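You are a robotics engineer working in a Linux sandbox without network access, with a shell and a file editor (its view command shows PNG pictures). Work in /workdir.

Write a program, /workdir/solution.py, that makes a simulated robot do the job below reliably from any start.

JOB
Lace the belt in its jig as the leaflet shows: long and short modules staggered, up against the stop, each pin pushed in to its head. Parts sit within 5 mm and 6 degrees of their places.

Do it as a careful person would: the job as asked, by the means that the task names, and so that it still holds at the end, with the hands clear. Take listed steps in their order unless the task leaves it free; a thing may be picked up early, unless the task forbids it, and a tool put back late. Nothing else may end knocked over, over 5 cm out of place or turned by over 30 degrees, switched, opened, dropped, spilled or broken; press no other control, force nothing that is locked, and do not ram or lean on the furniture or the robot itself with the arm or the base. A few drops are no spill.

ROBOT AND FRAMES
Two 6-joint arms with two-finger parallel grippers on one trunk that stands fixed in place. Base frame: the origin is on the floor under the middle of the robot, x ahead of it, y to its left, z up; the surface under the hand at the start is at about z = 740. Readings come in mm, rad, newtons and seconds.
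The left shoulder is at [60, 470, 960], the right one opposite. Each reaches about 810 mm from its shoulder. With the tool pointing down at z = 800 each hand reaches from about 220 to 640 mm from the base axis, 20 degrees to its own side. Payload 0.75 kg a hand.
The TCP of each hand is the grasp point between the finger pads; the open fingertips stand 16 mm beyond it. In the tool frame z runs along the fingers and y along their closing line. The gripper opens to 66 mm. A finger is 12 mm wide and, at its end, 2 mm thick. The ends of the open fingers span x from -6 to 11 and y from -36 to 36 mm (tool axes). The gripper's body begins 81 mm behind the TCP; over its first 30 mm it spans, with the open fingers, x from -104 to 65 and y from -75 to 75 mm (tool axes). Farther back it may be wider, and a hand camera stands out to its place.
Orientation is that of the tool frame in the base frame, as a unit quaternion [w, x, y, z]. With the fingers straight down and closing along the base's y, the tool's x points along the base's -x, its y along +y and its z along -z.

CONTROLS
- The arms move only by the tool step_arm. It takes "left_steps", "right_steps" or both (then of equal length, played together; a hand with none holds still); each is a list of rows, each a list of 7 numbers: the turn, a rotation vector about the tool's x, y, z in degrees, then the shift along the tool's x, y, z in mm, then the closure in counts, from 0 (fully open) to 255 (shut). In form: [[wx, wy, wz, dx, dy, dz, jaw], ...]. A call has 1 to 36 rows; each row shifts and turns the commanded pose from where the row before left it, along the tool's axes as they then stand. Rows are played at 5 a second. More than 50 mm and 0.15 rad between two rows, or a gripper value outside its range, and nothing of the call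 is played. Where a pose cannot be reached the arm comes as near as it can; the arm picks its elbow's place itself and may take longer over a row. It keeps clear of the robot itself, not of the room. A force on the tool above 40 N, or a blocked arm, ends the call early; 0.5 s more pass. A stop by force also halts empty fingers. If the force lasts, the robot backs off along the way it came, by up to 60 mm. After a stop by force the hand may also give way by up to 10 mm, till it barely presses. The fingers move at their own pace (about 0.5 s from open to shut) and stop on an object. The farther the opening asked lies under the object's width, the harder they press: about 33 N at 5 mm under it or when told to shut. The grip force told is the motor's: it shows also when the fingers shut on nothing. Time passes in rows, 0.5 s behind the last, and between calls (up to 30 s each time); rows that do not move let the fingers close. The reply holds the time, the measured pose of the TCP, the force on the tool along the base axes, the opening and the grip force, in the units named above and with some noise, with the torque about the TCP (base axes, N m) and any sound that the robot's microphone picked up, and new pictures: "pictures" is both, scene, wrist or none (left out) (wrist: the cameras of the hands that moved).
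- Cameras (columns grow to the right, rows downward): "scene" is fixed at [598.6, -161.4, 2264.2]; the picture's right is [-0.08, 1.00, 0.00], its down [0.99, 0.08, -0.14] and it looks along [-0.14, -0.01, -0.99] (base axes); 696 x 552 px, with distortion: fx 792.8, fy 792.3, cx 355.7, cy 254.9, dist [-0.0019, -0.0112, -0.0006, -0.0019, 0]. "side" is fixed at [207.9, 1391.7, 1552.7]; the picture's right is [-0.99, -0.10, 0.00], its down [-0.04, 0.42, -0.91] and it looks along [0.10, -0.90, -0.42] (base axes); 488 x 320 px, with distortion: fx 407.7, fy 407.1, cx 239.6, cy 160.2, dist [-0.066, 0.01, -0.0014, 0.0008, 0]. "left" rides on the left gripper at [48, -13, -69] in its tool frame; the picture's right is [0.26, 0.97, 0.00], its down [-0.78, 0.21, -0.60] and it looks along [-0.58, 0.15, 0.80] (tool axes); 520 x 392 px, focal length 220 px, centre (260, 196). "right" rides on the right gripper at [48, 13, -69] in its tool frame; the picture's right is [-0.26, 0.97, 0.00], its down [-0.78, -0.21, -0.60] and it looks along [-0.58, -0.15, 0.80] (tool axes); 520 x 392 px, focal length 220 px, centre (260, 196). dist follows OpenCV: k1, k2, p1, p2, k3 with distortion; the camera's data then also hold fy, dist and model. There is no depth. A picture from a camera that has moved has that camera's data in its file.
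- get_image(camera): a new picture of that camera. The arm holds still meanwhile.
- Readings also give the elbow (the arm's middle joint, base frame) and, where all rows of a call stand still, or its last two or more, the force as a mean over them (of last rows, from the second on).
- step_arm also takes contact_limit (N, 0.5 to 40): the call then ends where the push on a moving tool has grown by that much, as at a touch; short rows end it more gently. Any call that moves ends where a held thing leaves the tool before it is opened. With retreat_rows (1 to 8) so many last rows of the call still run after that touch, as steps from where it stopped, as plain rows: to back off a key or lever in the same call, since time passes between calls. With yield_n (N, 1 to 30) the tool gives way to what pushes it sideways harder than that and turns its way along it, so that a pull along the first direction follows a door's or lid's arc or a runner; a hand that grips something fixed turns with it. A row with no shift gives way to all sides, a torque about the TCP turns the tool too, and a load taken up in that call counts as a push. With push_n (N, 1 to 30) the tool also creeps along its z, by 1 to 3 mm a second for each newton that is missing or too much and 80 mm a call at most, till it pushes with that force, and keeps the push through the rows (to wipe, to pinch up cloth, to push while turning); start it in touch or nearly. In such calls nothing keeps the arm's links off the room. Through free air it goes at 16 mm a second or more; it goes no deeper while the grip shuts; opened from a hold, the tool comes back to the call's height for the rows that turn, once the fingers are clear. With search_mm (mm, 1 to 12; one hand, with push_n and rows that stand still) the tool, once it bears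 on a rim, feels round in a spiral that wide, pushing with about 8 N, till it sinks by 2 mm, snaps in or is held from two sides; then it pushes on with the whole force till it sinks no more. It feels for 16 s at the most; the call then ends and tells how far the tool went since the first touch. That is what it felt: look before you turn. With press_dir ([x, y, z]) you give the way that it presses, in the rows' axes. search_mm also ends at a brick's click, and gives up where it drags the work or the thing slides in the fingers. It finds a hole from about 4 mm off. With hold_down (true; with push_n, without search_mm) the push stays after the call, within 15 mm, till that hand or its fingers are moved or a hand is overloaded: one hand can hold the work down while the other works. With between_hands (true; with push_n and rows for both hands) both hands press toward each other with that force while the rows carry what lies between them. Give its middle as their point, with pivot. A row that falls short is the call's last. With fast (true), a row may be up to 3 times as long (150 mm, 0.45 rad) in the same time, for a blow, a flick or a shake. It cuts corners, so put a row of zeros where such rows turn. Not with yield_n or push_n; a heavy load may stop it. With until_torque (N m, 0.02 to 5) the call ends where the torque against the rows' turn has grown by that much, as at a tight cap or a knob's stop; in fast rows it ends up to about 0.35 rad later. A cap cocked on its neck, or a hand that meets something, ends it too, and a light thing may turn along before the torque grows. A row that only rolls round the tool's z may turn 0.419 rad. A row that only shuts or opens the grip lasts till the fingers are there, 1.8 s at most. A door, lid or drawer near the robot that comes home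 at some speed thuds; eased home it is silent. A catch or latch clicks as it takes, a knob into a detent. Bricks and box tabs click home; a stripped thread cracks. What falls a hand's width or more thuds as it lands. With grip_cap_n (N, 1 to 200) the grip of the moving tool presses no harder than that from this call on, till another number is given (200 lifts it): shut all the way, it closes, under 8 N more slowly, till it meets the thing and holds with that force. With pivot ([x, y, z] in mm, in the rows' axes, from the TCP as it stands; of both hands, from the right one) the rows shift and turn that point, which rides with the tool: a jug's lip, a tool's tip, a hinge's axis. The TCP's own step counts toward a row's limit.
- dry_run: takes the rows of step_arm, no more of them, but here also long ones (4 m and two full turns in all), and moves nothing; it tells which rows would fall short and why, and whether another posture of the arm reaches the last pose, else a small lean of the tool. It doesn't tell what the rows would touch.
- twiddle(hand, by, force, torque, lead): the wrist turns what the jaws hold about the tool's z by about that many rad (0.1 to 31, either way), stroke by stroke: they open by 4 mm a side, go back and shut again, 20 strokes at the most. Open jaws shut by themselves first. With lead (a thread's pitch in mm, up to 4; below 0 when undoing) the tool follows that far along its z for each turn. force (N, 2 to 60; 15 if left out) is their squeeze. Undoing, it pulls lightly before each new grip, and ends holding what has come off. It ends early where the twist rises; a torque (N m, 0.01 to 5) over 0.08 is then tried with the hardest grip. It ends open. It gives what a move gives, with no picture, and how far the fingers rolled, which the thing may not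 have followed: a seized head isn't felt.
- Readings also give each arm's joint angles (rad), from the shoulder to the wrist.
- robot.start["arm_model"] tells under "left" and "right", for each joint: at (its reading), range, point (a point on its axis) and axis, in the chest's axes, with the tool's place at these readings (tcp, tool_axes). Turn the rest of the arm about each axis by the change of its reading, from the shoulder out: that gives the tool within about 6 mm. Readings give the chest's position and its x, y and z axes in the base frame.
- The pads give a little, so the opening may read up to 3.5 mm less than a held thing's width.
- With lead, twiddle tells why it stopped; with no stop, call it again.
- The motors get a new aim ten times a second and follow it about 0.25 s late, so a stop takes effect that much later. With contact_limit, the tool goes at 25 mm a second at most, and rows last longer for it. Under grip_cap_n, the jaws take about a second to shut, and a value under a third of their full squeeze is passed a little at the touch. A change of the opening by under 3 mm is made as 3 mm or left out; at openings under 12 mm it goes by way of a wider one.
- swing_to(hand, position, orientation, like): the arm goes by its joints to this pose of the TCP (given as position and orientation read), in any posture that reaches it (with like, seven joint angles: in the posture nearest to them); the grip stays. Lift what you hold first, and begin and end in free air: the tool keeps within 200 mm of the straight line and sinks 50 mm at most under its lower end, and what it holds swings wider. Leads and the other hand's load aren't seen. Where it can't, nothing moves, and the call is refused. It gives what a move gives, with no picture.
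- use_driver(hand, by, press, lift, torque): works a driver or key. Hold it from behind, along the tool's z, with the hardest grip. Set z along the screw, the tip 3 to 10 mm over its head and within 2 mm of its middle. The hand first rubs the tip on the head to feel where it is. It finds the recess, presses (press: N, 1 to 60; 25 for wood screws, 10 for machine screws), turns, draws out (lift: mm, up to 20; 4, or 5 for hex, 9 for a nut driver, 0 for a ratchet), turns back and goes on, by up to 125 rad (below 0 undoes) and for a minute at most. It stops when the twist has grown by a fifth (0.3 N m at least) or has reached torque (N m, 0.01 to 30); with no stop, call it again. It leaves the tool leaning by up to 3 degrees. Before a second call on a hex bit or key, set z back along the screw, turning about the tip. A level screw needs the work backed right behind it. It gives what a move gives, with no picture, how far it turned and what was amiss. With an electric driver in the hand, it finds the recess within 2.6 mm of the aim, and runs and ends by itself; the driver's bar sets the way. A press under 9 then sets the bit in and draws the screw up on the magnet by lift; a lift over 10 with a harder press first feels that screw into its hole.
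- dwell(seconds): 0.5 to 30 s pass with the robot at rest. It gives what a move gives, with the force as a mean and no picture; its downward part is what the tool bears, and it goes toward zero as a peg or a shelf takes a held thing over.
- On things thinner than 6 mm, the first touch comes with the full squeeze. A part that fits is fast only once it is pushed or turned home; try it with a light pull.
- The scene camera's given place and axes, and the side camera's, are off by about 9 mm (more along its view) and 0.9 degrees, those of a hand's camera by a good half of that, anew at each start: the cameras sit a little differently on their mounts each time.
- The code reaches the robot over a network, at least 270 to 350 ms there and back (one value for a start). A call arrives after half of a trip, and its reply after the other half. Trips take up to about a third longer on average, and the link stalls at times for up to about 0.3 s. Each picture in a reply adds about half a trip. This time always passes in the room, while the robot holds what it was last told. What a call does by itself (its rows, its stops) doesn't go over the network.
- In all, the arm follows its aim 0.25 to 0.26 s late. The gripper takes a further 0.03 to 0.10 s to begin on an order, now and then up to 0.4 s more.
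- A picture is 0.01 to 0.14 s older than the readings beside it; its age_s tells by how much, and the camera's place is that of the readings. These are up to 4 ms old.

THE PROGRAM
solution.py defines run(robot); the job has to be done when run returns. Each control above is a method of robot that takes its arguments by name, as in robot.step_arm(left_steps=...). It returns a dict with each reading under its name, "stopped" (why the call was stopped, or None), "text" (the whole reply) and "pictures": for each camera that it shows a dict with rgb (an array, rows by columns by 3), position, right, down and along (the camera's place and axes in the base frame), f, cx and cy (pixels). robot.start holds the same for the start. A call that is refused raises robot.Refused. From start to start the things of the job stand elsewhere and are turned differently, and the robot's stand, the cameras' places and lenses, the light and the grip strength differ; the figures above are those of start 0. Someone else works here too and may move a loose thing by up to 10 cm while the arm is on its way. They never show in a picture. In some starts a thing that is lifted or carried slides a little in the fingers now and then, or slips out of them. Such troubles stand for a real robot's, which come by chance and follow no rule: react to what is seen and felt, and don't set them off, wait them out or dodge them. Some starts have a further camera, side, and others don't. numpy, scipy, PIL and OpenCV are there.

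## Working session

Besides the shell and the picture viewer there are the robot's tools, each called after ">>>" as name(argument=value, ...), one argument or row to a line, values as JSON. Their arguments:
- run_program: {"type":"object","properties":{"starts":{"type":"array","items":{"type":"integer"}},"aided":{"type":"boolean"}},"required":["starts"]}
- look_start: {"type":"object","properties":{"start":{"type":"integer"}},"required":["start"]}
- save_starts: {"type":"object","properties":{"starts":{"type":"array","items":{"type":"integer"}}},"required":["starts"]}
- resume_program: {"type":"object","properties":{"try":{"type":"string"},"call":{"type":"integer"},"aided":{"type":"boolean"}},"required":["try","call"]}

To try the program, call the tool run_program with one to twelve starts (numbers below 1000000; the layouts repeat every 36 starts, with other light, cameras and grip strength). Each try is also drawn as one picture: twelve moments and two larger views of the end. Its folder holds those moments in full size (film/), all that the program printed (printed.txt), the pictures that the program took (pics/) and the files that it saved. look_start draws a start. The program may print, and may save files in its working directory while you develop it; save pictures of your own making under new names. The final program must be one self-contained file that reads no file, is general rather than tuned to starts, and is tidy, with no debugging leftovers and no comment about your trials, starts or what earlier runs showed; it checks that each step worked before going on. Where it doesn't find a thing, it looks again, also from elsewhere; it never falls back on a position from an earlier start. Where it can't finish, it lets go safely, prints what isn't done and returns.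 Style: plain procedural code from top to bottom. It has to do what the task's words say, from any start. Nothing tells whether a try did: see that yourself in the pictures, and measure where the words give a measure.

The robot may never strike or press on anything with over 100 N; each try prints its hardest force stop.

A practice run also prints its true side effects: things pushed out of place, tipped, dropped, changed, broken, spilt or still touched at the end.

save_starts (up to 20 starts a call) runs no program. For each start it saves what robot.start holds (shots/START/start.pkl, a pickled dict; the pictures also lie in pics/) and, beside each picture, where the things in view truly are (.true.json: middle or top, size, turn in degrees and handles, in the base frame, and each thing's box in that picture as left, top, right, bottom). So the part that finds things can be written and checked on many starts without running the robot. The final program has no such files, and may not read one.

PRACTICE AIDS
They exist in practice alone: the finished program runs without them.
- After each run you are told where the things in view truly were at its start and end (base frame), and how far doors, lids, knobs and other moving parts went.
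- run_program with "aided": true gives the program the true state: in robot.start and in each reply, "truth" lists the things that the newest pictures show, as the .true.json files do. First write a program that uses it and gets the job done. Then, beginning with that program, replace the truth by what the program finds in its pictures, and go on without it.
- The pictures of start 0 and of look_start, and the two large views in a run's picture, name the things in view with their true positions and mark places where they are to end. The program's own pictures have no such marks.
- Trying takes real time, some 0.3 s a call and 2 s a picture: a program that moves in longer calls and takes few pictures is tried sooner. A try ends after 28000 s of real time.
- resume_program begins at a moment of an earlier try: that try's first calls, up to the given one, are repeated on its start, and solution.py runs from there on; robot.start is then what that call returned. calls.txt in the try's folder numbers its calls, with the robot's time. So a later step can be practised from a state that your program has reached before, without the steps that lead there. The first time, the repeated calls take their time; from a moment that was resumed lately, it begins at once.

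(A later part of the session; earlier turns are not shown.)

View /workdir/w/sheet0.png

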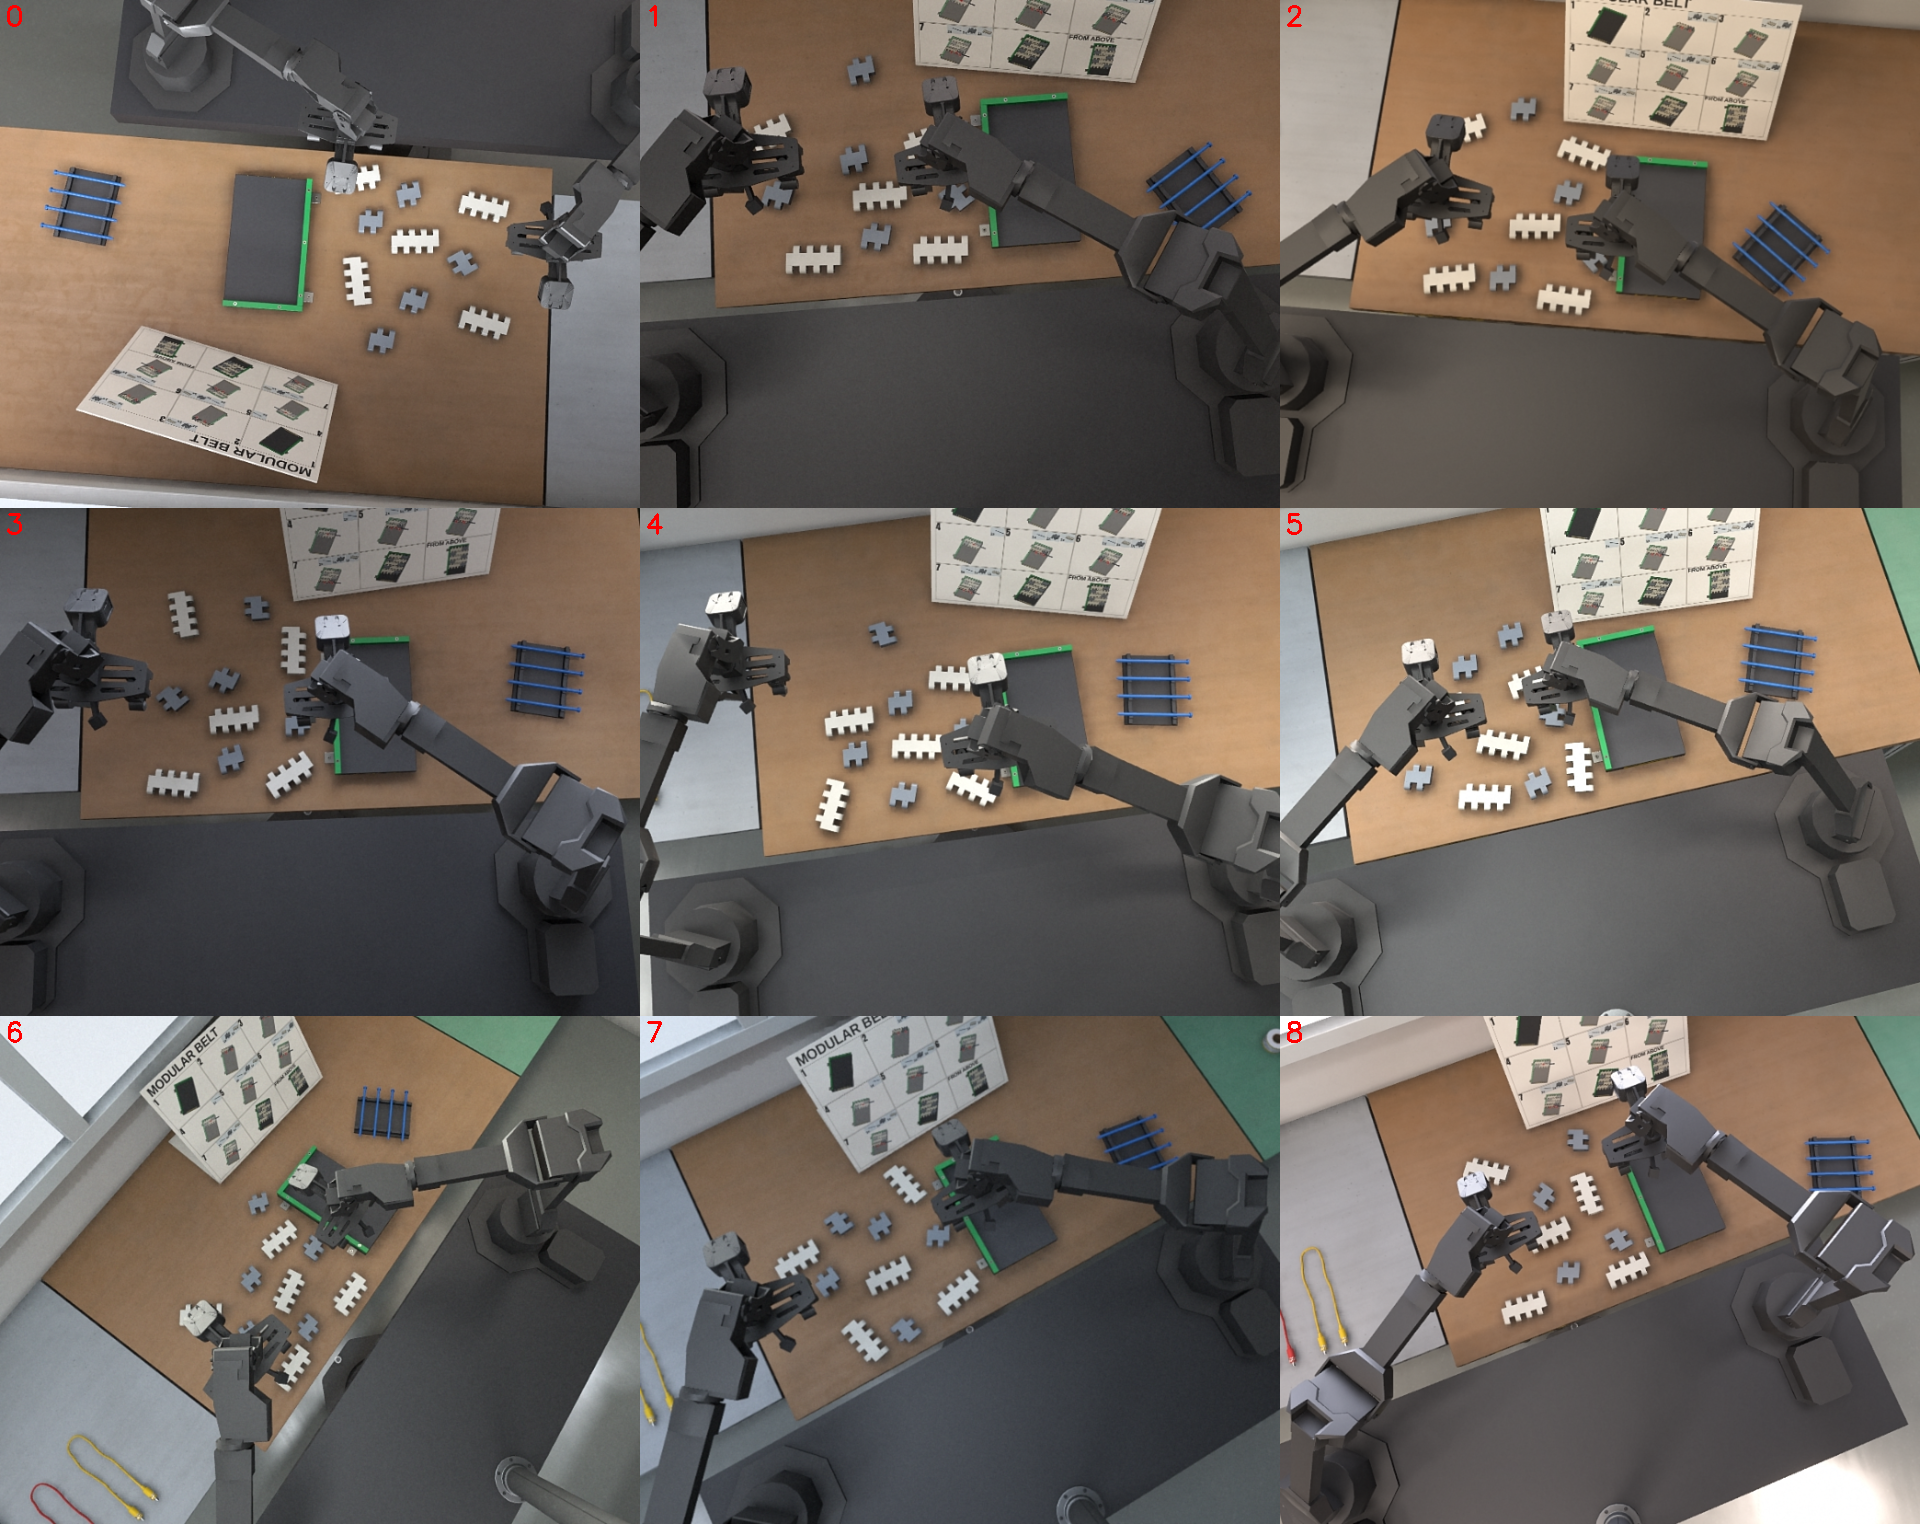

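View /workdir/w/a.png

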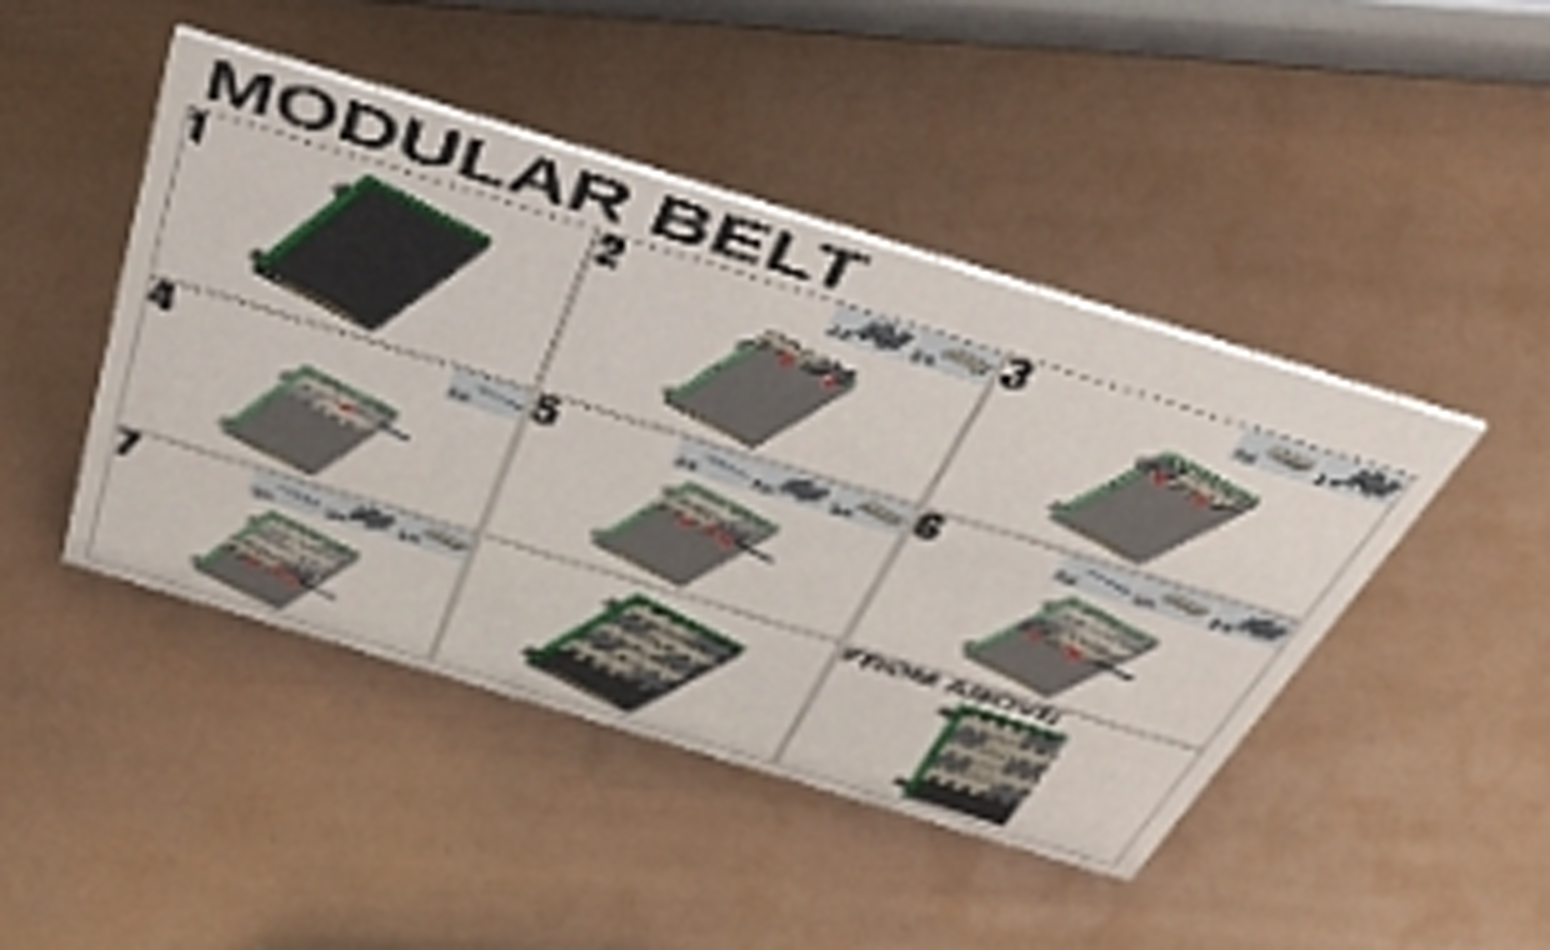

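```bash
cd /workdir; python3 -c "
import json, numpy as np
for s in range(36):
    t=json.load(open(f'shots/{s}/pics/000_scene.true.json'))['things']
    allt={}
    for c in ['scene','left','right','side']:
        try:
            for x in json.load(open(f'shots/{s}/pics/000_{c}.true.json'))['things']: allt[(x['name'],tuple(x['centre']))]=x
        except: pass
    t=list(allt.values())
    m=np.array([x['centre'] for x in t if 'module' in x['name']]); p=np.array([x['centre'] for x in t if 'pin' in x['name']])
    print(s,len(m),len(p),'mod x',m[:,0].min(),m[:,0].max(),'y',m[:,1].min(),m[:,1].max(),'z',set(m[:,2]),'pins',p.mean(0).round() if len(p) else None,[(x['yaw'],x['tilt']) for x in t if 'pin' in x['name']][:1], set(tuple(x['size']) for x in t), set(x['name'] for x in t)-{'hinge pin','long belt module','short belt module'})
" | sed 's/np.float64//g'; python3 -c "
import cv2,numpy as np
ims=[cv2.imread(f'/workdir/w/sheet{g}.png') for g in (1,2,3)]
cv2.imwrite('/workdir/w/a.png',cv2.resize(np.hstack([np.vstack([i[r*508:(r+1)*508] for r in range(3)]) for i in ims[:2]]),None,fx=.5,fy=.5,interpolation=cv2.INTER_AREA))
"
```

```text
0 10 4 mod x 254.0 588.0 y -96.0 189.0 z {(747.0)} pins [ 355. -658.  759.] [(-97.0, 15)] {(152.0, 10.0, 10.0), (49.0, 52.0, 14.0), (99.0, 52.0, 14.0)} set()
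1 10 4 mod x 269.0 624.0 y -31.0 319.0 z {(747.0)} pins [ 337. -474.  759.] [(-58.0, 15)] {(152.0, 10.0, 10.0), (420.0, 193.0, 265.0), (49.0, 52.0, 14.0), (99.0, 52.0, 14.0)} {'belt leaflet'}
2 10 4 mod x 244.0 634.0 y -41.0 274.0 z {(747.0)} pins [ 380. -403.  759.] [(-128.0, 15)] {(152.0, 10.0, 10.0), (49.0, 52.0, 14.0), (99.0, 52.0, 14.0)} set()
3 10 4 mod x 260.0 621.0 y -16.0 239.0 z {(747.0)} pins [ 447. -525.  759.] [(-101.0, 15)] {(152.0, 10.0, 10.0), (49.0, 52.0, 14.0), (99.0, 52.0, 14.0)} set()
4 10 4 mod x 277.0 625.0 y -9.0 277.0 z {(747.0)} pins [ 430. -405.  759.] [(-99.0, 15)] {(152.0, 10.0, 10.0), (49.0, 52.0, 14.0), (99.0, 52.0, 14.0)} set()
5 10 4 mod x 267.0 592.0 y -38.0 276.0 z {(747.0)} pins [ 418. -486.  759.] [(-112.0, 15)] {(152.0, 10.0, 10.0), (420.0, 193.0, 265.0), (49.0, 52.0, 14.0), (99.0, 52.0, 14.0)} {'belt leaflet'}
6 10 4 mod x 291.0 618.0 y -193.0 114.0 z {(747.0)} pins [ 494. -591.  759.] [(-62.0, 15)] {(152.0, 10.0, 10.0), (49.0, 52.0, 14.0), (99.0, 52.0, 14.0)} set()
7 10 4 mod x 251.0 544.0 y -23.0 275.0 z {(747.0)} pins [ 361. -522.  759.] [(-97.0, 15)] {(152.0, 10.0, 10.0), (420.0, 193.0, 265.0), (49.0, 52.0, 14.0), (99.0, 52.0, 14.0)} {'belt leaflet'}
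8 10 4 mod x 258.0 596.0 y -214.0 53.0 z {(747.0)} pins [ 304. -754.  759.] [(-110.0, 15)] {(152.0, 10.0, 10.0), (420.0, 193.0, 265.0), (49.0, 52.0, 14.0), (99.0, 52.0, 14.0)} {'belt leaflet'}
9 10 5 mod x 257.0 641.0 y -17.0 368.0 z {(747.0)} pins [ 515. -531.  757.] [(-127.0, 15)] {(49.0, 52.0, 14.0), (110.0, 150.0, 20.0), (54.0, 53.0, 20.0), (152.0, 10.0, 10.0), (99.0, 52.0, 14.0)} {'roll', 'pin rest'}
10 10 4 mod x 258.0 598.0 y -32.0 279.0 z {(747.0)} pins [ 354. -434.  759.] [(-79.0, 15)] {(152.0, 10.0, 10.0), (49.0, 52.0, 14.0), (99.0, 52.0, 14.0)} set()
11 10 4 mod x 316.0 578.0 y -32.0 264.0 z {(747.0)} pins [ 378. -488.  759.] [(-56.0, 15)] {(152.0, 10.0, 10.0), (49.0, 52.0, 14.0), (99.0, 52.0, 14.0)} set()
12 10 4 mod x 243.0 597.0 y -139.0 218.0 z {(747.0)} pins [ 428. -522.  759.] [(-61.0, 15)] {(152.0, 10.0, 10.0), (49.0, 52.0, 14.0), (99.0, 52.0, 14.0)} set()
13 10 4 mod x 251.0 601.0 y -72.0 250.0 z {(747.0)} pins [ 428. -537.  759.] [(-50.0, 15)] {(152.0, 10.0, 10.0), (49.0, 52.0, 14.0), (99.0, 52.0, 14.0)} set()
14 10 4 mod x 322.0 648.0 y -134.0 152.0 z {(747.0)} pins [ 396. -594.  759.] [(-114.0, 15)] {(152.0, 10.0, 10.0), (49.0, 52.0, 14.0), (99.0, 52.0, 14.0)} set()
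15 10 4 mod x 274.0 578.0 y -26.0 285.0 z {(747.0)} pins [ 399. -538.  759.] [(-97.0, 15)] {(152.0, 10.0, 10.0), (49.0, 52.0, 14.0), (99.0, 52.0, 14.0)} set()
16 10 4 mod x 261.0 621.0 y -123.0 155.0 z {(747.0)} pins [ 468. -643.  759.] [(-103.0, 15)] {(152.0, 10.0, 10.0), (49.0, 52.0, 14.0), (99.0, 52.0, 14.0)} set()
17 10 4 mod x 256.0 607.0 y -113.0 238.0 z {(747.0)} pins [ 462. -647.  759.] [(-68.0, 15)] {(152.0, 10.0, 10.0), (49.0, 52.0, 14.0), (99.0, 52.0, 14.0)} set()
18 10 4 mod x 254.0 579.0 y -21.0 284.0 z {(747.0)} pins [ 330. -502.  759.] [(-85.0, 15)] {(152.0, 10.0, 10.0), (49.0, 52.0, 14.0), (99.0, 52.0, 14.0)} set()
19 10 4 mod x 241.0 666.0 y -21.0 228.0 z {(747.0)} pins [ 417. -563.  759.] [(-123.0, 15)] {(152.0, 10.0, 10.0), (49.0, 52.0, 14.0), (99.0, 52.0, 14.0)} set()
20 10 5 mod x 295.0 622.0 y -164.0 132.0 z {(747.0)} pins [ 371. -554.  757.] [(-96.0, 15)] {(420.0, 193.0, 265.0), (49.0, 52.0, 14.0), (110.0, 150.0, 20.0), (152.0, 10.0, 10.0), (99.0, 52.0, 14.0)} {'pin rest', 'belt leaflet'}
21 10 4 mod x 314.0 607.0 y -131.0 237.0 z {(747.0)} pins [ 434. -534.  759.] [(-76.0, 15)] {(152.0, 10.0, 10.0), (49.0, 52.0, 14.0), (99.0, 52.0, 14.0)} set()
22 10 4 mod x 306.0 626.0 y -70.0 280.0 z {(747.0)} pins [ 585. -566.  759.] [(-68.0, 15)] {(152.0, 10.0, 10.0), (49.0, 52.0, 14.0), (99.0, 52.0, 14.0)} set()
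23 10 5 mod x 255.0 596.0 y -181.0 156.0 z {(747.0)} pins [ 346. -587.  757.] [(-93.0, 15)] {(420.0, 193.0, 265.0), (49.0, 52.0, 14.0), (110.0, 150.0, 20.0), (152.0, 10.0, 10.0), (99.0, 52.0, 14.0)} {'pin rest', 'belt leaflet'}
24 10 4 mod x 245.0 573.0 y -70.0 234.0 z {(747.0)} pins [ 352. -511.  759.] [(-62.0, 15)] {(152.0, 10.0, 10.0), (49.0, 52.0, 14.0), (99.0, 52.0, 14.0)} set()
25 10 4 mod x 245.0 558.0 y -73.0 308.0 z {(747.0)} pins [ 414. -551.  759.] [(-86.0, 15)] {(152.0, 10.0, 10.0), (49.0, 52.0, 14.0), (99.0, 52.0, 14.0)} set()
26 10 4 mod x 249.0 573.0 y -116.0 186.0 z {(747.0)} pins [ 462. -643.  759.] [(-70.0, 15)] {(152.0, 10.0, 10.0), (49.0, 52.0, 14.0), (99.0, 52.0, 14.0)} set()
27 10 4 mod x 247.0 619.0 y -76.0 279.0 z {(747.0)} pins [ 524. -488.  759.] [(-97.0, 15)] {(152.0, 10.0, 10.0), (49.0, 52.0, 14.0), (99.0, 52.0, 14.0)} set()
28 10 5 mod x 261.0 609.0 y -13.0 278.0 z {(747.0)} pins [ 336. -432.  757.] [(-114.0, 15)] {(420.0, 193.0, 265.0), (49.0, 52.0, 14.0), (110.0, 150.0, 20.0), (152.0, 10.0, 10.0), (99.0, 52.0, 14.0)} {'pin rest', 'belt leaflet'}
29 10 5 mod x 270.0 684.0 y -227.0 116.0 z {(747.0)} pins [ 418. -695.  757.] [(-68.0, 15)] {(420.0, 193.0, 265.0), (49.0, 52.0, 14.0), (110.0, 150.0, 20.0), (152.0, 10.0, 10.0), (99.0, 52.0, 14.0)} {'pin rest', 'belt leaflet'}
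30 10 5 mod x 249.0 581.0 y -221.0 130.0 z {(747.0)} pins [ 325. -627.  757.] [(-75.0, 15)] {(420.0, 193.0, 265.0), (49.0, 52.0, 14.0), (110.0, 150.0, 20.0), (152.0, 10.0, 10.0), (99.0, 52.0, 14.0)} {'pin rest', 'belt leaflet'}
31 10 4 mod x 261.0 632.0 y -39.0 270.0 z {(747.0)} pins [ 331. -452.  759.] [(-71.0, 15)] {(152.0, 10.0, 10.0), (49.0, 52.0, 14.0), (99.0, 52.0, 14.0)} set()
32 10 4 mod x 256.0 584.0 y -121.0 248.0 z {(747.0)} pins [ 425. -540.  759.] [(-98.0, 15)] {(152.0, 10.0, 10.0), (49.0, 52.0, 14.0), (99.0, 52.0, 14.0)} set()
33 10 5 mod x 255.0 647.0 y 3.0 332.0 z {(747.0)} pins [ 463. -561.  757.] [(-52.0, 15)] {(49.0, 52.0, 14.0), (110.0, 150.0, 20.0), (54.0, 53.0, 20.0), (152.0, 10.0, 10.0), (99.0, 52.0, 14.0)} {'roll', 'pin rest'}
34 10 4 mod x 306.0 601.0 y -57.0 221.0 z {(747.0)} pins [ 534. -597.  759.] [(-63.0, 15)] {(152.0, 10.0, 10.0), (49.0, 52.0, 14.0), (99.0, 52.0, 14.0)} set()
35 10 4 mod x 268.0 564.0 y -164.0 187.0 z {(747.0)} pins [ 357. -610.  759.] [(-111.0, 15)] {(152.0, 10.0, 10.0), (49.0, 52.0, 14.0), (99.0, 52.0, 14.0)} set()
```

View /workdir/w/a.png

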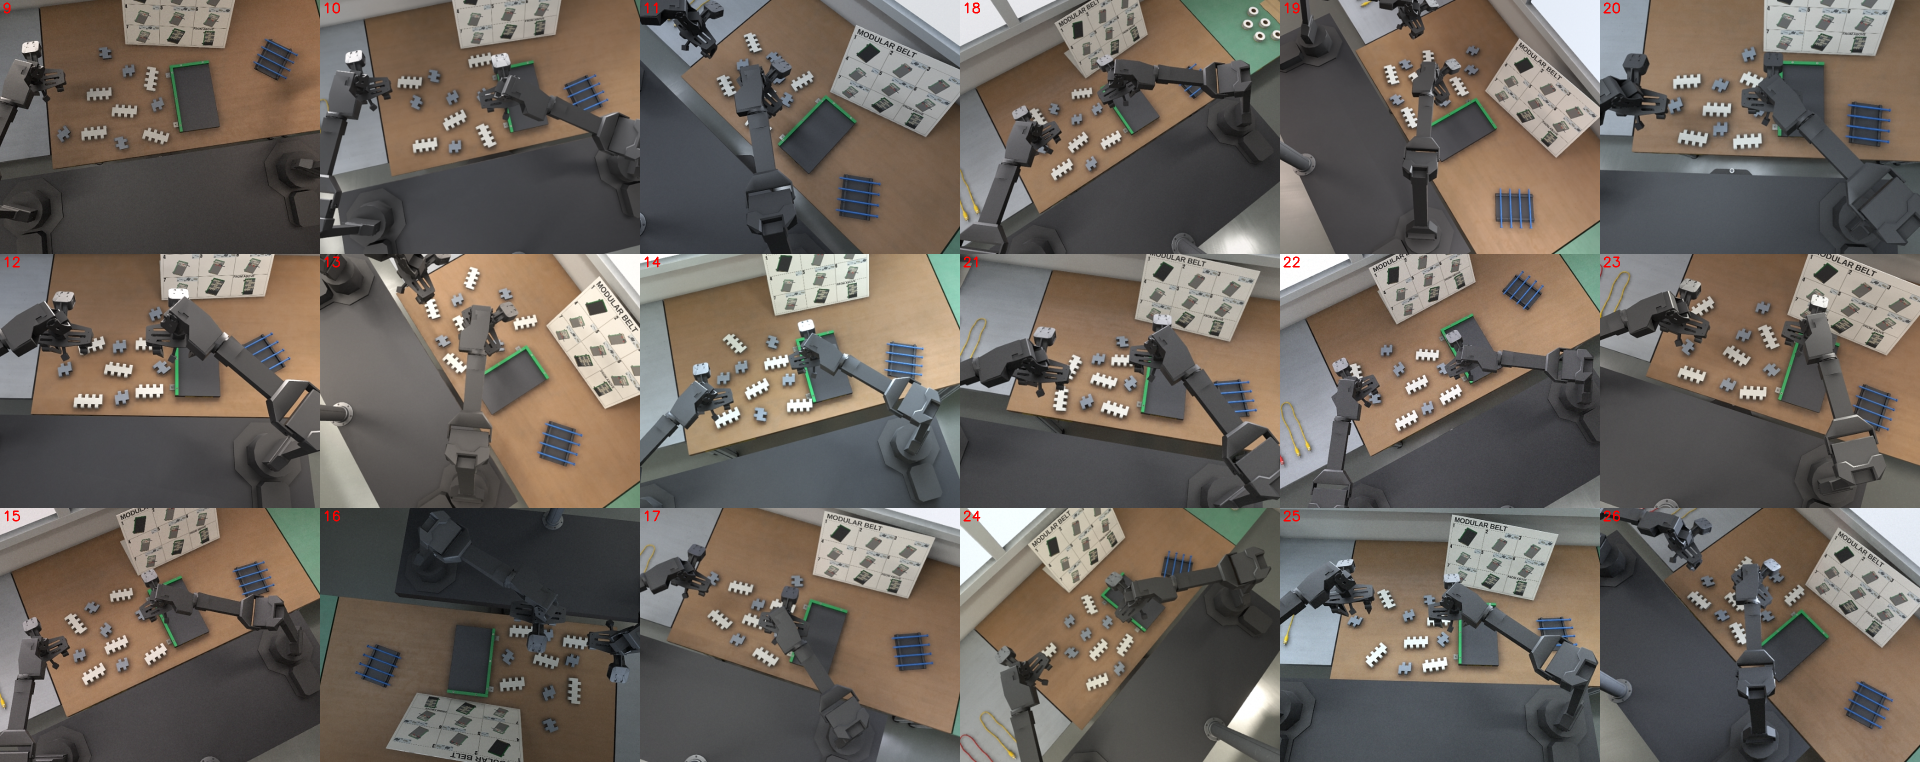

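>>> look_start(
  start=9,
)

```text
time_s: 0.0
left_position: [428.2, 329.3, 1002.9]
left_orientation: [-0.01, 0.001, 1.0, 0.004]
left_force: [-0.3, 0.3, -0.1]
left_ft_torque: [-0.05, -0.01, 0.0]
left_opening: 66.0
left_gripper_force: 0.1
left_joint angles: [0.365, 0.145, 0.0, 1.58, 0.0, 1.44, 0.361]
left_elbow: [155.1, 434.0, 1248.0]
right_position: [378.7, -640.7, 981.1]
right_orientation: [-0.012, 0.001, 1.0, 0.006]
right_force: [-0.8, -0.1, -0.6]
right_ft_torque: [0.03, 0.0, 0.02]
right_opening: 66.0
right_gripper_force: 0.1
right_joint angles: [-0.49, 0.058, 0.0, 1.768, -0.002, 1.346, -0.49]
right_elbow: [128.2, -506.0, 1256.0]
chest position: [0.1, 0.2, 959.8]
chest axes: [[1.0, 0.0004, 0.0], [-0.0004, 1.0, 0.0], [0.0, 0.0, 1.0]]
pictures: runs/003_start9/pics/000_scene.png, runs/003_start9/pics/000_right.png, runs/003_start9/pics/000_left.png, runs/003_start9/pics/000_side.png
```

View /workdir/runs/003_start9/pics/000_scene.png

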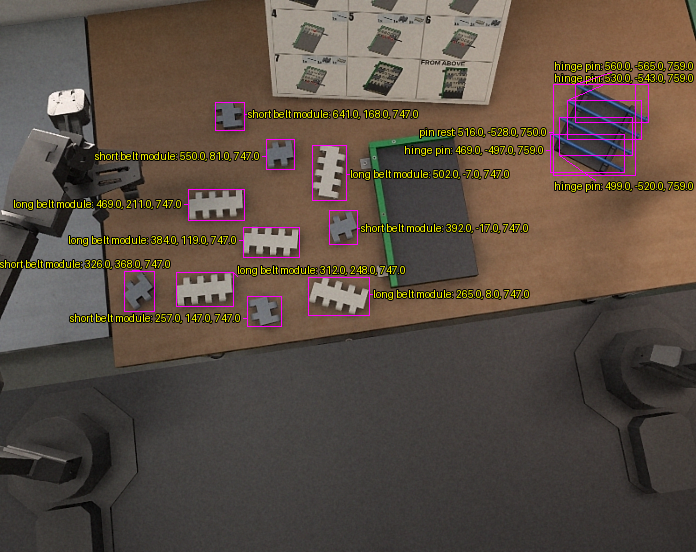

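```bash
cd /workdir; cat > w/base.py <<'EOF'
import numpy as np, cv2, pickle
from scipy.spatial.transform import Rotation as Rot
np.set_printoptions(precision=2, suppress=True, linewidth=170)
def qR(q): return Rot.from_quat([q[1],q[2],q[3],q[0]]).as_matrix()
def Rz(a): return Rot.from_euler('z',a,degrees=True).as_matrix()
def Ry(a): return Rot.from_euler('y',a,degrees=True).as_matrix()
def Rx(a): return Rot.from_euler('x',a,degrees=True).as_matrix()
DOWN=np.diag([-1.,1,-1])
S={}
LOG=[]
def init(robot):
    S['robot']=robot; S['r']=robot.start
    for h in ('left','right'):
        S[h]=[np.array(robot.start[h+'_position']),qR(robot.start[h+'_orientation']),0]
def pose(h): return np.array(S['r'][h+'_position']),qR(S['r'][h+'_orientation'])
def rows_to(h,p,R,jaw=None,step=40,ang=7,n=None):
    p0,R0,j=S[h]
    if jaw is None: jaw=j
    rv=Rot.from_matrix(R0.T@R).as_rotvec()
    if n is None: n=int(max(1,np.ceil(np.linalg.norm(p-p0)/step),np.ceil(np.degrees(np.linalg.norm(rv))/ang)))
    rows=[];Rc=R0
    for i in range(n):
        rows.append([*np.degrees(rv/n),*(Rc.T@(p-p0)/n),jaw]); Rc=Rc@Rot.from_rotvec(rv/n).as_matrix()
    S[h]=[np.array(p,float),R,jaw]
    return [[float(x) for x in r] for r in rows]
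def go(h,p,R,jaw=None,step=40,pic='none',n=None,tag='',**kw):
    p=np.array(p,float)
    rows=rows_to(h,p,R,jaw,step,n=n)
    r=S['robot'].step_arm(**{h+'_steps':rows},pictures=pic,**kw); S['r']=r
    pm,Rm=pose(h)
    LOG.append((tag,h,p,R,r))
    print(tag,h,'t',r['time_s'],'cmd',p,'err',pm-p,'rot',np.degrees(Rot.from_matrix(Rm@R.T).as_rotvec()),'F',r[h+'_force'],'o',r[h+'_opening'],r[h+'_gripper_force'],r['stopped'] or '')
    return r
def save(): pickle.dump(LOG,open('log.pkl','wb'))
EOF
cat w/base.py > solution.py; cat >> solution.py <<'EOF'
def run(robot):
    init(robot)
    print([m for m in dir(robot) if not m.startswith('_')])
    h='right'
    r=go(h,[400,-300,1000],DOWN,pic='both'); print(r['text']); print(r.keys())
    go(h,[400,-300,1000],DOWN)
    go(h,[400,-300,1000],DOWN)
    go(h,[400,-300,1010],DOWN)
    go(h,[400,-300,1000],DOWN)
    go(h,[410,-300,1000],DOWN)
    go(h,[400,-300,1000],DOWN)
    # leaflet
    go(h,[600,-200,950],Ry(-20)@DOWN,pic='wrist')
    go(h,[640,-120,900],Ry(-20)@DOWN,pic='wrist')
    go(h,[640,-250,900],Ry(-20)@DOWN,pic='wrist')
    go(h,[620,-250,830],Ry(-30)@DOWN,pic='wrist')
    go(h,[620,-150,830],Ry(-30)@DOWN,pic='wrist')
    go(h,[450,-180,900],DOWN,pic='wrist')
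    go(h,[450,-180,830],DOWN,pic='wrist')
    go(h,[380,-180,830],Rz(90)@DOWN,pic='wrist')
    go(h,[500,-500,860],DOWN,pic='wrist')
    go(h,[500,-530,800],Rz(-37)@DOWN,pic='wrist')
    go(h,[500,-560,800],Rz(53)@DOWN,pic='wrist')
    go(h,[400,-600,1000],DOWN,pic='both')
    h='left'
    go(h,[384,119,850],DOWN,pic='wrist')
    go(h,[384,119,790],DOWN,pic='wrist')
    go(h,[384,119,790],Rz(-90)@DOWN,pic='wrist')
    go(h,[384,180,785],Rz(-90)@Ry(-20)@DOWN,pic='wrist')
    go(h,[392,-10,790],Rz(-90)@DOWN,pic='wrist')
    go(h,[392,-10,850],Rz(-90)@DOWN,jaw=255,pic='wrist')
    go(h,[392,-10,850],Rz(-90)@DOWN,jaw=128,pic='wrist')
    save()
EOF
```

```text
(no output)
```

>>> run_program(
  starts=[9],
  aided=true,
)

```text
start 9: the program ran to its end; ended at 51 s after 26 calls; force stops 0; side effects: none; picture: runs/004_start9/film.png
truly, at the start (base frame, mm): long belt module middle [312.0, 248.0, 747.0], turned -92.0 degrees; short belt module middle [257.0, 147.0, 747.0], turned -175.0 degrees; long belt module middle [265.0, 8.0, 747.0], turned -114.0 degrees; short belt module middle [326.0, 368.0, 747.0], turned 120.0 degrees; hinge pin middle [469.0, -497.0, 759.0], turned -127.0 degrees; long belt module middle [384.0, 119.0, 747.0], turned -102.0 degrees; short belt module middle [392.0, -17.0, 747.0], turned -79.0 degrees; hinge pin middle [499.0, -520.0, 759.0], turned -127.0 degrees; long belt module middle [469.0, 211.0, 747.0], turned 86.0 degrees; short belt module middle [550.0, 81.0, 747.0], turned -90.0 degrees; hinge pin middle [530.0, -543.0, 759.0], turned -127.0 degrees; long belt module middle [502.0, -7.0, 747.0], turned -18.0 degrees; short belt module middle [641.0, 168.0, 747.0], turned -2.0 degrees; hinge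 pin middle [560.0, -565.0, 759.0], turned -127.0 degrees; pin rest middle [516.0, -528.0, 750.0], turned -127.0 degrees; roll middle [340.0, -980.0, 750.0], turned -40.0 degrees
truly, at the end (base frame, mm): long belt module middle [312.0, 248.0, 747.0], turned -92.0 degrees; short belt module middle [257.0, 147.0, 747.0], turned -175.0 degrees; long belt module middle [265.0, 8.0, 747.0], turned -114.0 degrees; short belt module middle [326.0, 368.0, 747.0], turned 120.0 degrees; hinge pin middle [469.0, -497.0, 759.0], turned -127.0 degrees; long belt module middle [384.0, 119.0, 747.0], turned -102.0 degrees; short belt module middle [392.0, -17.0, 747.0], turned -79.0 degrees; hinge pin middle [499.0, -520.0, 759.0], turned -127.0 degrees; long belt module middle [469.0, 211.0, 747.0], turned 86.0 degrees; short belt module middle [550.0, 81.0, 747.0], turned -90.0 degrees; hinge pin middle [530.0, -543.0, 759.0], turned -127.0 degrees; long belt module middle [502.0, -7.0, 747.0], turned -18.0 degrees; short belt module middle [641.0, 168.0, 747.0], turned -2.0 degrees; hinge pin middle [560.0, -565.0, 759.0], turned -127.0 degrees; pin rest middle [516.0, -528.0, 750.0], turned -127.0 degrees; belt leaflet middle [727.0, -143.0, 873.0], turned -100.0 degrees
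400. -300. 1000.] err [ 1.2  0.2 -0.9] rot [-0.92 -0.11  0.23] F [1.1, 0.6, 1.4] o 66.0 0.1 
 right t 8.1 cmd [ 410. -300. 1000.] err [-2.9 -0.4 -3.3] rot [-1.03  0.11  0.11] F [-1.8, -0.8, -1.5] o 66.0 0.0 
 right t 9.1 cmd [ 400. -300. 1000.] err [ 3.4 -1.3 -6.8] rot [-1.15  0.46  0.  ] F [3.1, 1.0, 0.4] o 66.0 0.2 
 right t 11.2 cmd [ 600. -200.  950.] err [-1.9 -2.9 -7.1] rot [-1.35  0.66 -0.24] F [-3.1, -2.3, -0.1] o 66.0 0.1 
 right t 12.7 cmd [ 640. -120.  900.] err [-18.2 -37.7  15.4] rot [-1.33  0.55 -0.35] F [-2.0, -1.6, -0.4] o 66.0 0.1 
 right t 14.6 cmd [ 640. -250.  900.] err [-17.9 -39.3   7.8] rot [-1.65  1.36 -0.52] F [4.0, 1.7, -0.5] o 66.0 0.0 
 right t 16.0 cmd [ 620. -250.  830.] err [-18.9 -41.2   9.7] rot [-1.3   1.76 -0.47] F [2.9, 1.0, -1.4] o 66.0 0.3 
 right t 17.6 cmd [ 620. -150.  830.] err [-20.8 -40.1  16. ] rot [-1.12  0.57  0.18] F [-2.7, -1.7, 0.1] o 66.0 0.0 
 right t 19.7 cmd [ 450. -180.  900.] err [-17.6 -41.8  10.2] rot [-1.6   0.46 -0.34] F [3.0, 0.8, -0.3] o 66.0 0.0 
 right t 21.1 cmd [ 450. -180.  830.] err [-16.4 -39.5  21.4] rot [-0.92 -0.34  0.  ] F [0.7, 0.3, 1.0] o 66.0 0.1 
 right t 24.7 cmd [ 380. -180.  830.] err [-16.  -41.7  12.9] rot [-1.54  0.41 -0.97] F [1.4, 1.1, -0.5] o 66.0 0.0 
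 right t 28.3 cmd [ 500. -500.  860.] err [-23.5 -36.   21. ] rot [-0.34  0.34  0.46] F [-1.6, -0.7, -0.6] o 66.0 0.0 
 right t 30.5 cmd [ 500. -530.  800.] err [-16.3 -33.8  25.6] rot [-0.29 -0.14  0.53] F [-0.3, -0.1, 1.9] o 66.0 0.0 
 right t 34.1 cmd [ 500. -560.  800.] err [-20.2 -34.2  21.8] rot [-0.15  0.31 -0.18] F [-2.3, 1.1, 1.0] o 66.0 0.0 
 right t 36.8 cmd [ 400. -600. 1000.] err [-19.6 -33.9  14.3] rot [0.34 0.92 0.69] F [-0.2, 0.4, -0.8] o 66.0 0.0 
 left t 39.3 cmd [384. 119. 850.] err [ 1.2  4.1 -0.9] rot [0.46 0.11 0.  ] F [-1.2, 1.8, 1.2] o 66.0 0.1 
 left t 40.8 cmd [384. 119. 790.] err [ 5.9 -0.1  4.3] rot [ 0.   -0.46  0.  ] F [0.1, -0.3, 1.5] o 66.0 0.1 
 left t 44.4 cmd [384. 119. 790.] err [4.7 1.6 0.7] rot [ 0.32 -0.49  0.49] F [1.0, -1.9, 1.0] o 66.0 0.0 
 left t 46.0 cmd [384. 180. 785.] err [ 1.4 -0.8 -4.9] rot [ 0.96  0.09 -0.43] F [0.8, -1.9, -1.8] o 66.0 0.1 
 left t 48.1 cmd [392. -10. 790.] err [ 2.3  2.5 -3.7] rot [ 0.57 -0.08 -0.16] F [-2.5, 4.1, 0.8] o 66.0 0.1 
 left t 49.5 cmd [392. -10. 850.] err [  1.9   4.3 -15.5] rot [ 1.7   0.57 -0.16] F [-0.5, -0.1, -0.5] o 0.0 15.8 
 left t 50.9 cmd [392. -10. 850.] err [  2.3   3.7 -13.4] rot [ 1.54  0.4  -0.08] F [0.7, -1.0, -0.3] o 33.0 0.2
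```

```bash
cd /workdir/runs/004_start9; ls . pics film; head -40 printed.txt | cut -c1-900; cat calls.txt | cut -c1-200 | head -14
```

```text
.:
calls.txt
film
film.png
log.pkl
pics
printed.txt
solution.py

film:
00_0s.png
01_3s.png
02_8s.png
03_15s.png
04_20s.png
05_25s.png
06_25s.png
07_31s.png
08_37s.png
09_44s.png
10_50s.png
11_51s.png

pics:
000_left.json
000_left.png
000_right.json
000_right.png
000_scene.json
000_scene.png
000_side.json
000_side.png
001_right.json
001_right.png
001_scene.json
001_scene.png
009_right.json
009_right.png
010_right.json
010_right.png
011_right.json
011_right.png
013_right.json
013_right.png
014_right.json
014_right.png
015_right.json
015_right.png
017_right.json
017_right.png
018_right.json
018_right.png
020_right.json
020_right.png
021_right.json
021_right.png
023_right.json
023_right.png
024_right.json
024_right.png
024_scene.json
024_scene.png
025_left.json
025_left.png
026_left.json
026_left.png
027_left.json
027_left.png
029_left.json
029_left.png
030_left.json
030_left.png
031_left.json
031_left.png
033_left.json
033_left.png
['Refused', 'start']
 right t 2.5 cmd [ 400. -300. 1000.] err [-0.8 -0.7 -2.3] rot [-0.92  0.23  0.34] F [-2.6, -1.1, -0.9] o 66.0 0.1 
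time_s: 2.5
left_position: [428.1, 329.3, 1002.9]
left_orientation: [-0.01, 0.002, 1.0, 0.004]
left_force: [0.5, -0.3, 0.8]
left_ft_torque: [0.01, 0.04, -0.05]
left_opening: 66.0
left_gripper_force: 0.0
left_joint angles: [0.365, 0.145, 0.0, 1.58, -0.002, 1.442, 0.361]
left_elbow: [155.1, 434.0, 1248.0]
right_position: [399.2, -300.7, 997.7]
right_orientation: [-0.002, -0.003, 1.0, -0.008]
right_force: [-2.6, -1.1, -0.9]
right_ft_torque: [0.03, 0.0, 0.06]
right_opening: 66.0
right_gripper_force: 0.1
right_joint angles: [0.469, 0.091, 0.0, 1.669, -0.012, 1.393, 0.468]
right_elbow: [137.0, -430.9, 1252.9]
right joints allow a turn about the tool's z of: [2.443, -3.491]
chest position: [0.1, 0.2, 959.8]
chest axes: [[1.0, 0.0, 0.0], [0.0, 1.0, 0.0], [0.0, 0.0, 1.0]]
dict_keys(['stopped', 'text', 'time_s', 'left_position', 'left_orientation', 'left_force', 'left_ft_torque', 'left_opening', 'left_gripper_force', 'left_joint angles', 'left_elbow', 'right_position', 'right_orientation', 'right_force', 'right_ft_torque', 'right_opening', 'right_gripper_force', 'right_joint angles', 'right_elbow', "right joints allow a turn about the tool's z of", 'chest position', 'chest axes', 'truth', 'pictures'])
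 right t 3.9 cmd [ 400. -300. 1000.] err [-0.1 -0.4 -2. ] rot [-1.03  0.11  0.23] F [-1.0, 0.0, -0.8] o 66.0 0.0 
 right t 5.0 cmd [ 400. -300. 1000.] err [ 0.  -0.3 -1.9] rot [-1.03  0.11  0.23] F [-1.0, -0.4, -1.4] o 66.0 0.1 
 right t 6.0 cmd [ 400. -300. 1010.] err [-0.9 -0.9 -6.9] rot [-1.26  0.57  0.23] F [-1.5, 0.6, -1.5] o 66.0 0.2 
 right t 7.0 cmd [ 400. -300. 1000.] err [ 1.2  0.2 -0.9] rot [-0.92 -0.11  0.23] F [1.1, 0.6, 1.4] o 66.0 0.1 
 right t 8.1 cmd [ 410. -300. 1000.] err [-2.9 -0.4 -3.3] rot [-1.03  0.11  0.11] F [-1.8, -0.8, -1.5] o 66.0 0.0 
 right t 9.1 cmd [ 400. -300. 1000.] err [ 3.4 -1.3 -6.8] rot [-1.15  0.46  0.  ] F [3.1, 1.0, 0.4] o 66.0 0.2 
 right t 11.2 cmd [ 600. -200.  950.] err [-1.9 -2.9 -7.1] rot [-1.35  0.66 -0.24] F [-3.1, -2.3, -0.1] o 66.0 0.1 
 right t 12.7 cmd [ 640. -120.  900.] err [-18.2 -37.7  15.4] rot [-1.33  0.55 -0.35] F [-2.0, -1.6, -0.4] o 66.0 0.1 
 right t 14.6 cmd [ 640. -250.  900.] err [-17.9 -39.3   7.8] rot [-1.65  1.36 -0.52] F [4.0, 1.7, -0.5] o 66.0 0.0 
 right t 16.0 cmd [ 620. -250.  830.] err [-18.9 -41.2   9.7] rot [-1.3   1.76 -0.47] F [2.9, 1.0, -1.4] o 66.0 0.3 
 right t 17.6 cmd [ 620. -150.  830.] err [-20.8 -40.1  16. ] rot [-1.12  0.57  0.18] F [-2.7, -1.7, 0.1] o 66.0 0.0 
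 right t 19.7 cmd [ 450. -180.  900.] err [-17.6 -41.8  10.2] rot [-1.6   0.46 -0.34] F [3.0, 0.8, -0.3] o 66.0 0.0 
 right t 21.1 cmd [ 450. -180.  830.] err [-16.4 -39.5  21.4] rot [-0.92 -0.34  0.  ] F [0.7, 0.3, 1.0] o 66.0 0.1 
 right t 24.7 cmd [ 380. -180.  830.] err [-16.  -41.7  12.9] rot [-1.54  0.41 -0.97] F [1.4, 1.1, -0.5] o 66.0 0.0 
 right t 28.3 cmd [ 500. -500.  860.] err [-23.5 -36.   21. ] rot [-0.34  0.34  0.46] F [-1.6, -0.7, -0.6] o 66.0 0.0 
 right t 30.5 cmd [ 500. -530.  800.] err [-16.3 -33.8  25.6] rot [-0.29 -0.14  0.53] F [-0.3, -0.1, 1.9] o 66.0 0.0 
 right t 34.1 cmd [ 500. -560.  800.] err [-20.2 -34.2  21.8] rot [-0.15  0.31 -0.18] F [-2.3, 1.1, 1.0] o 66.0 0.0 
1 2.5 s step_arm
2 3.9 s step_arm
3 5.0 s step_arm
4 6.0 s step_arm
5 7.0 s step_arm
6 8.1 s step_arm
7 9.1 s step_arm
8 11.2 s step_arm
9 12.7 s step_arm
10 14.6 s step_arm
11 16.0 s step_arm
12 17.6 s step_arm
13 19.7 s step_arm
14 21.1 s step_arm
```

```bash
cd /workdir; cat > w/sheet.py <<'EOF'
import cv2,numpy as np
def sheet(ims,cols,fn,labels=None,scale=1,rot=False):
    out=[]
    for i,im in enumerate(ims):
        im=np.ascontiguousarray(im[:,:,::-1])
        if rot: im=np.ascontiguousarray(im[::-1,::-1])
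        if scale!=1: im=cv2.resize(im,None,fx=scale,fy=scale,interpolation=cv2.INTER_CUBIC if scale>1 else cv2.INTER_AREA)
        cv2.putText(im,str(labels[i] if labels else i),(3,16),0,0.55,(0,255,255),2)
        out.append(im)
    H=max(o.shape[0] for o in out);W=max(o.shape[1] for o in out)
    out=[cv2.copyMakeBorder(o,0,H-o.shape[0],0,W-o.shape[1],0) for o in out]
    while len(out)%cols: out.append(np.zeros_like(out[0]))
    cv2.imwrite(fn,np.vstack([np.hstack(out[i:i+cols]) for i in range(0,len(out),cols)]))
EOF
python3 -c "
import sys; sys.path.insert(0,'w')
from sheet import *
import pickle
L=pickle.load(open('runs/004_start9/log.pkl','rb'))
print(L[8][4]['text'][:400])
ims=[(i,l[4]['pictures'][l[1]]['rgb']) for i,l in enumerate(L) if l[4]['pictures']]
sheet([x[1] for x in ims[1:]],4,'w/a.png',[x[0] for x in ims[1:]],scale=0.9,rot=True)
print(L[20][4]['pictures']['left'].keys())
"
```

```text
time_s: 12.7
left_position: [428.0, 329.3, 1002.9]
left_orientation: [-0.01, 0.002, 1.0, 0.005]
left_force: [-0.2, 0.9, 0.8]
left_ft_torque: [0.05, 0.02, 0.02]
left_opening: 66.0
left_gripper_force: 0.1
left_joint angles: [0.365, 0.143, 0.0, 1.58, -0.002, 1.44, 0.361]
left_elbow: [155.1, 434.0, 1248.0]
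right_position: [621.8, -157.7, 915.4]
right_orientation: [0.169, 0.001, 0.986, -0.012]
right_fo
dict_keys(['position', 'right', 'down', 'along', 'f', 'cx', 'cy', 'age_s', 'rgb'])
```

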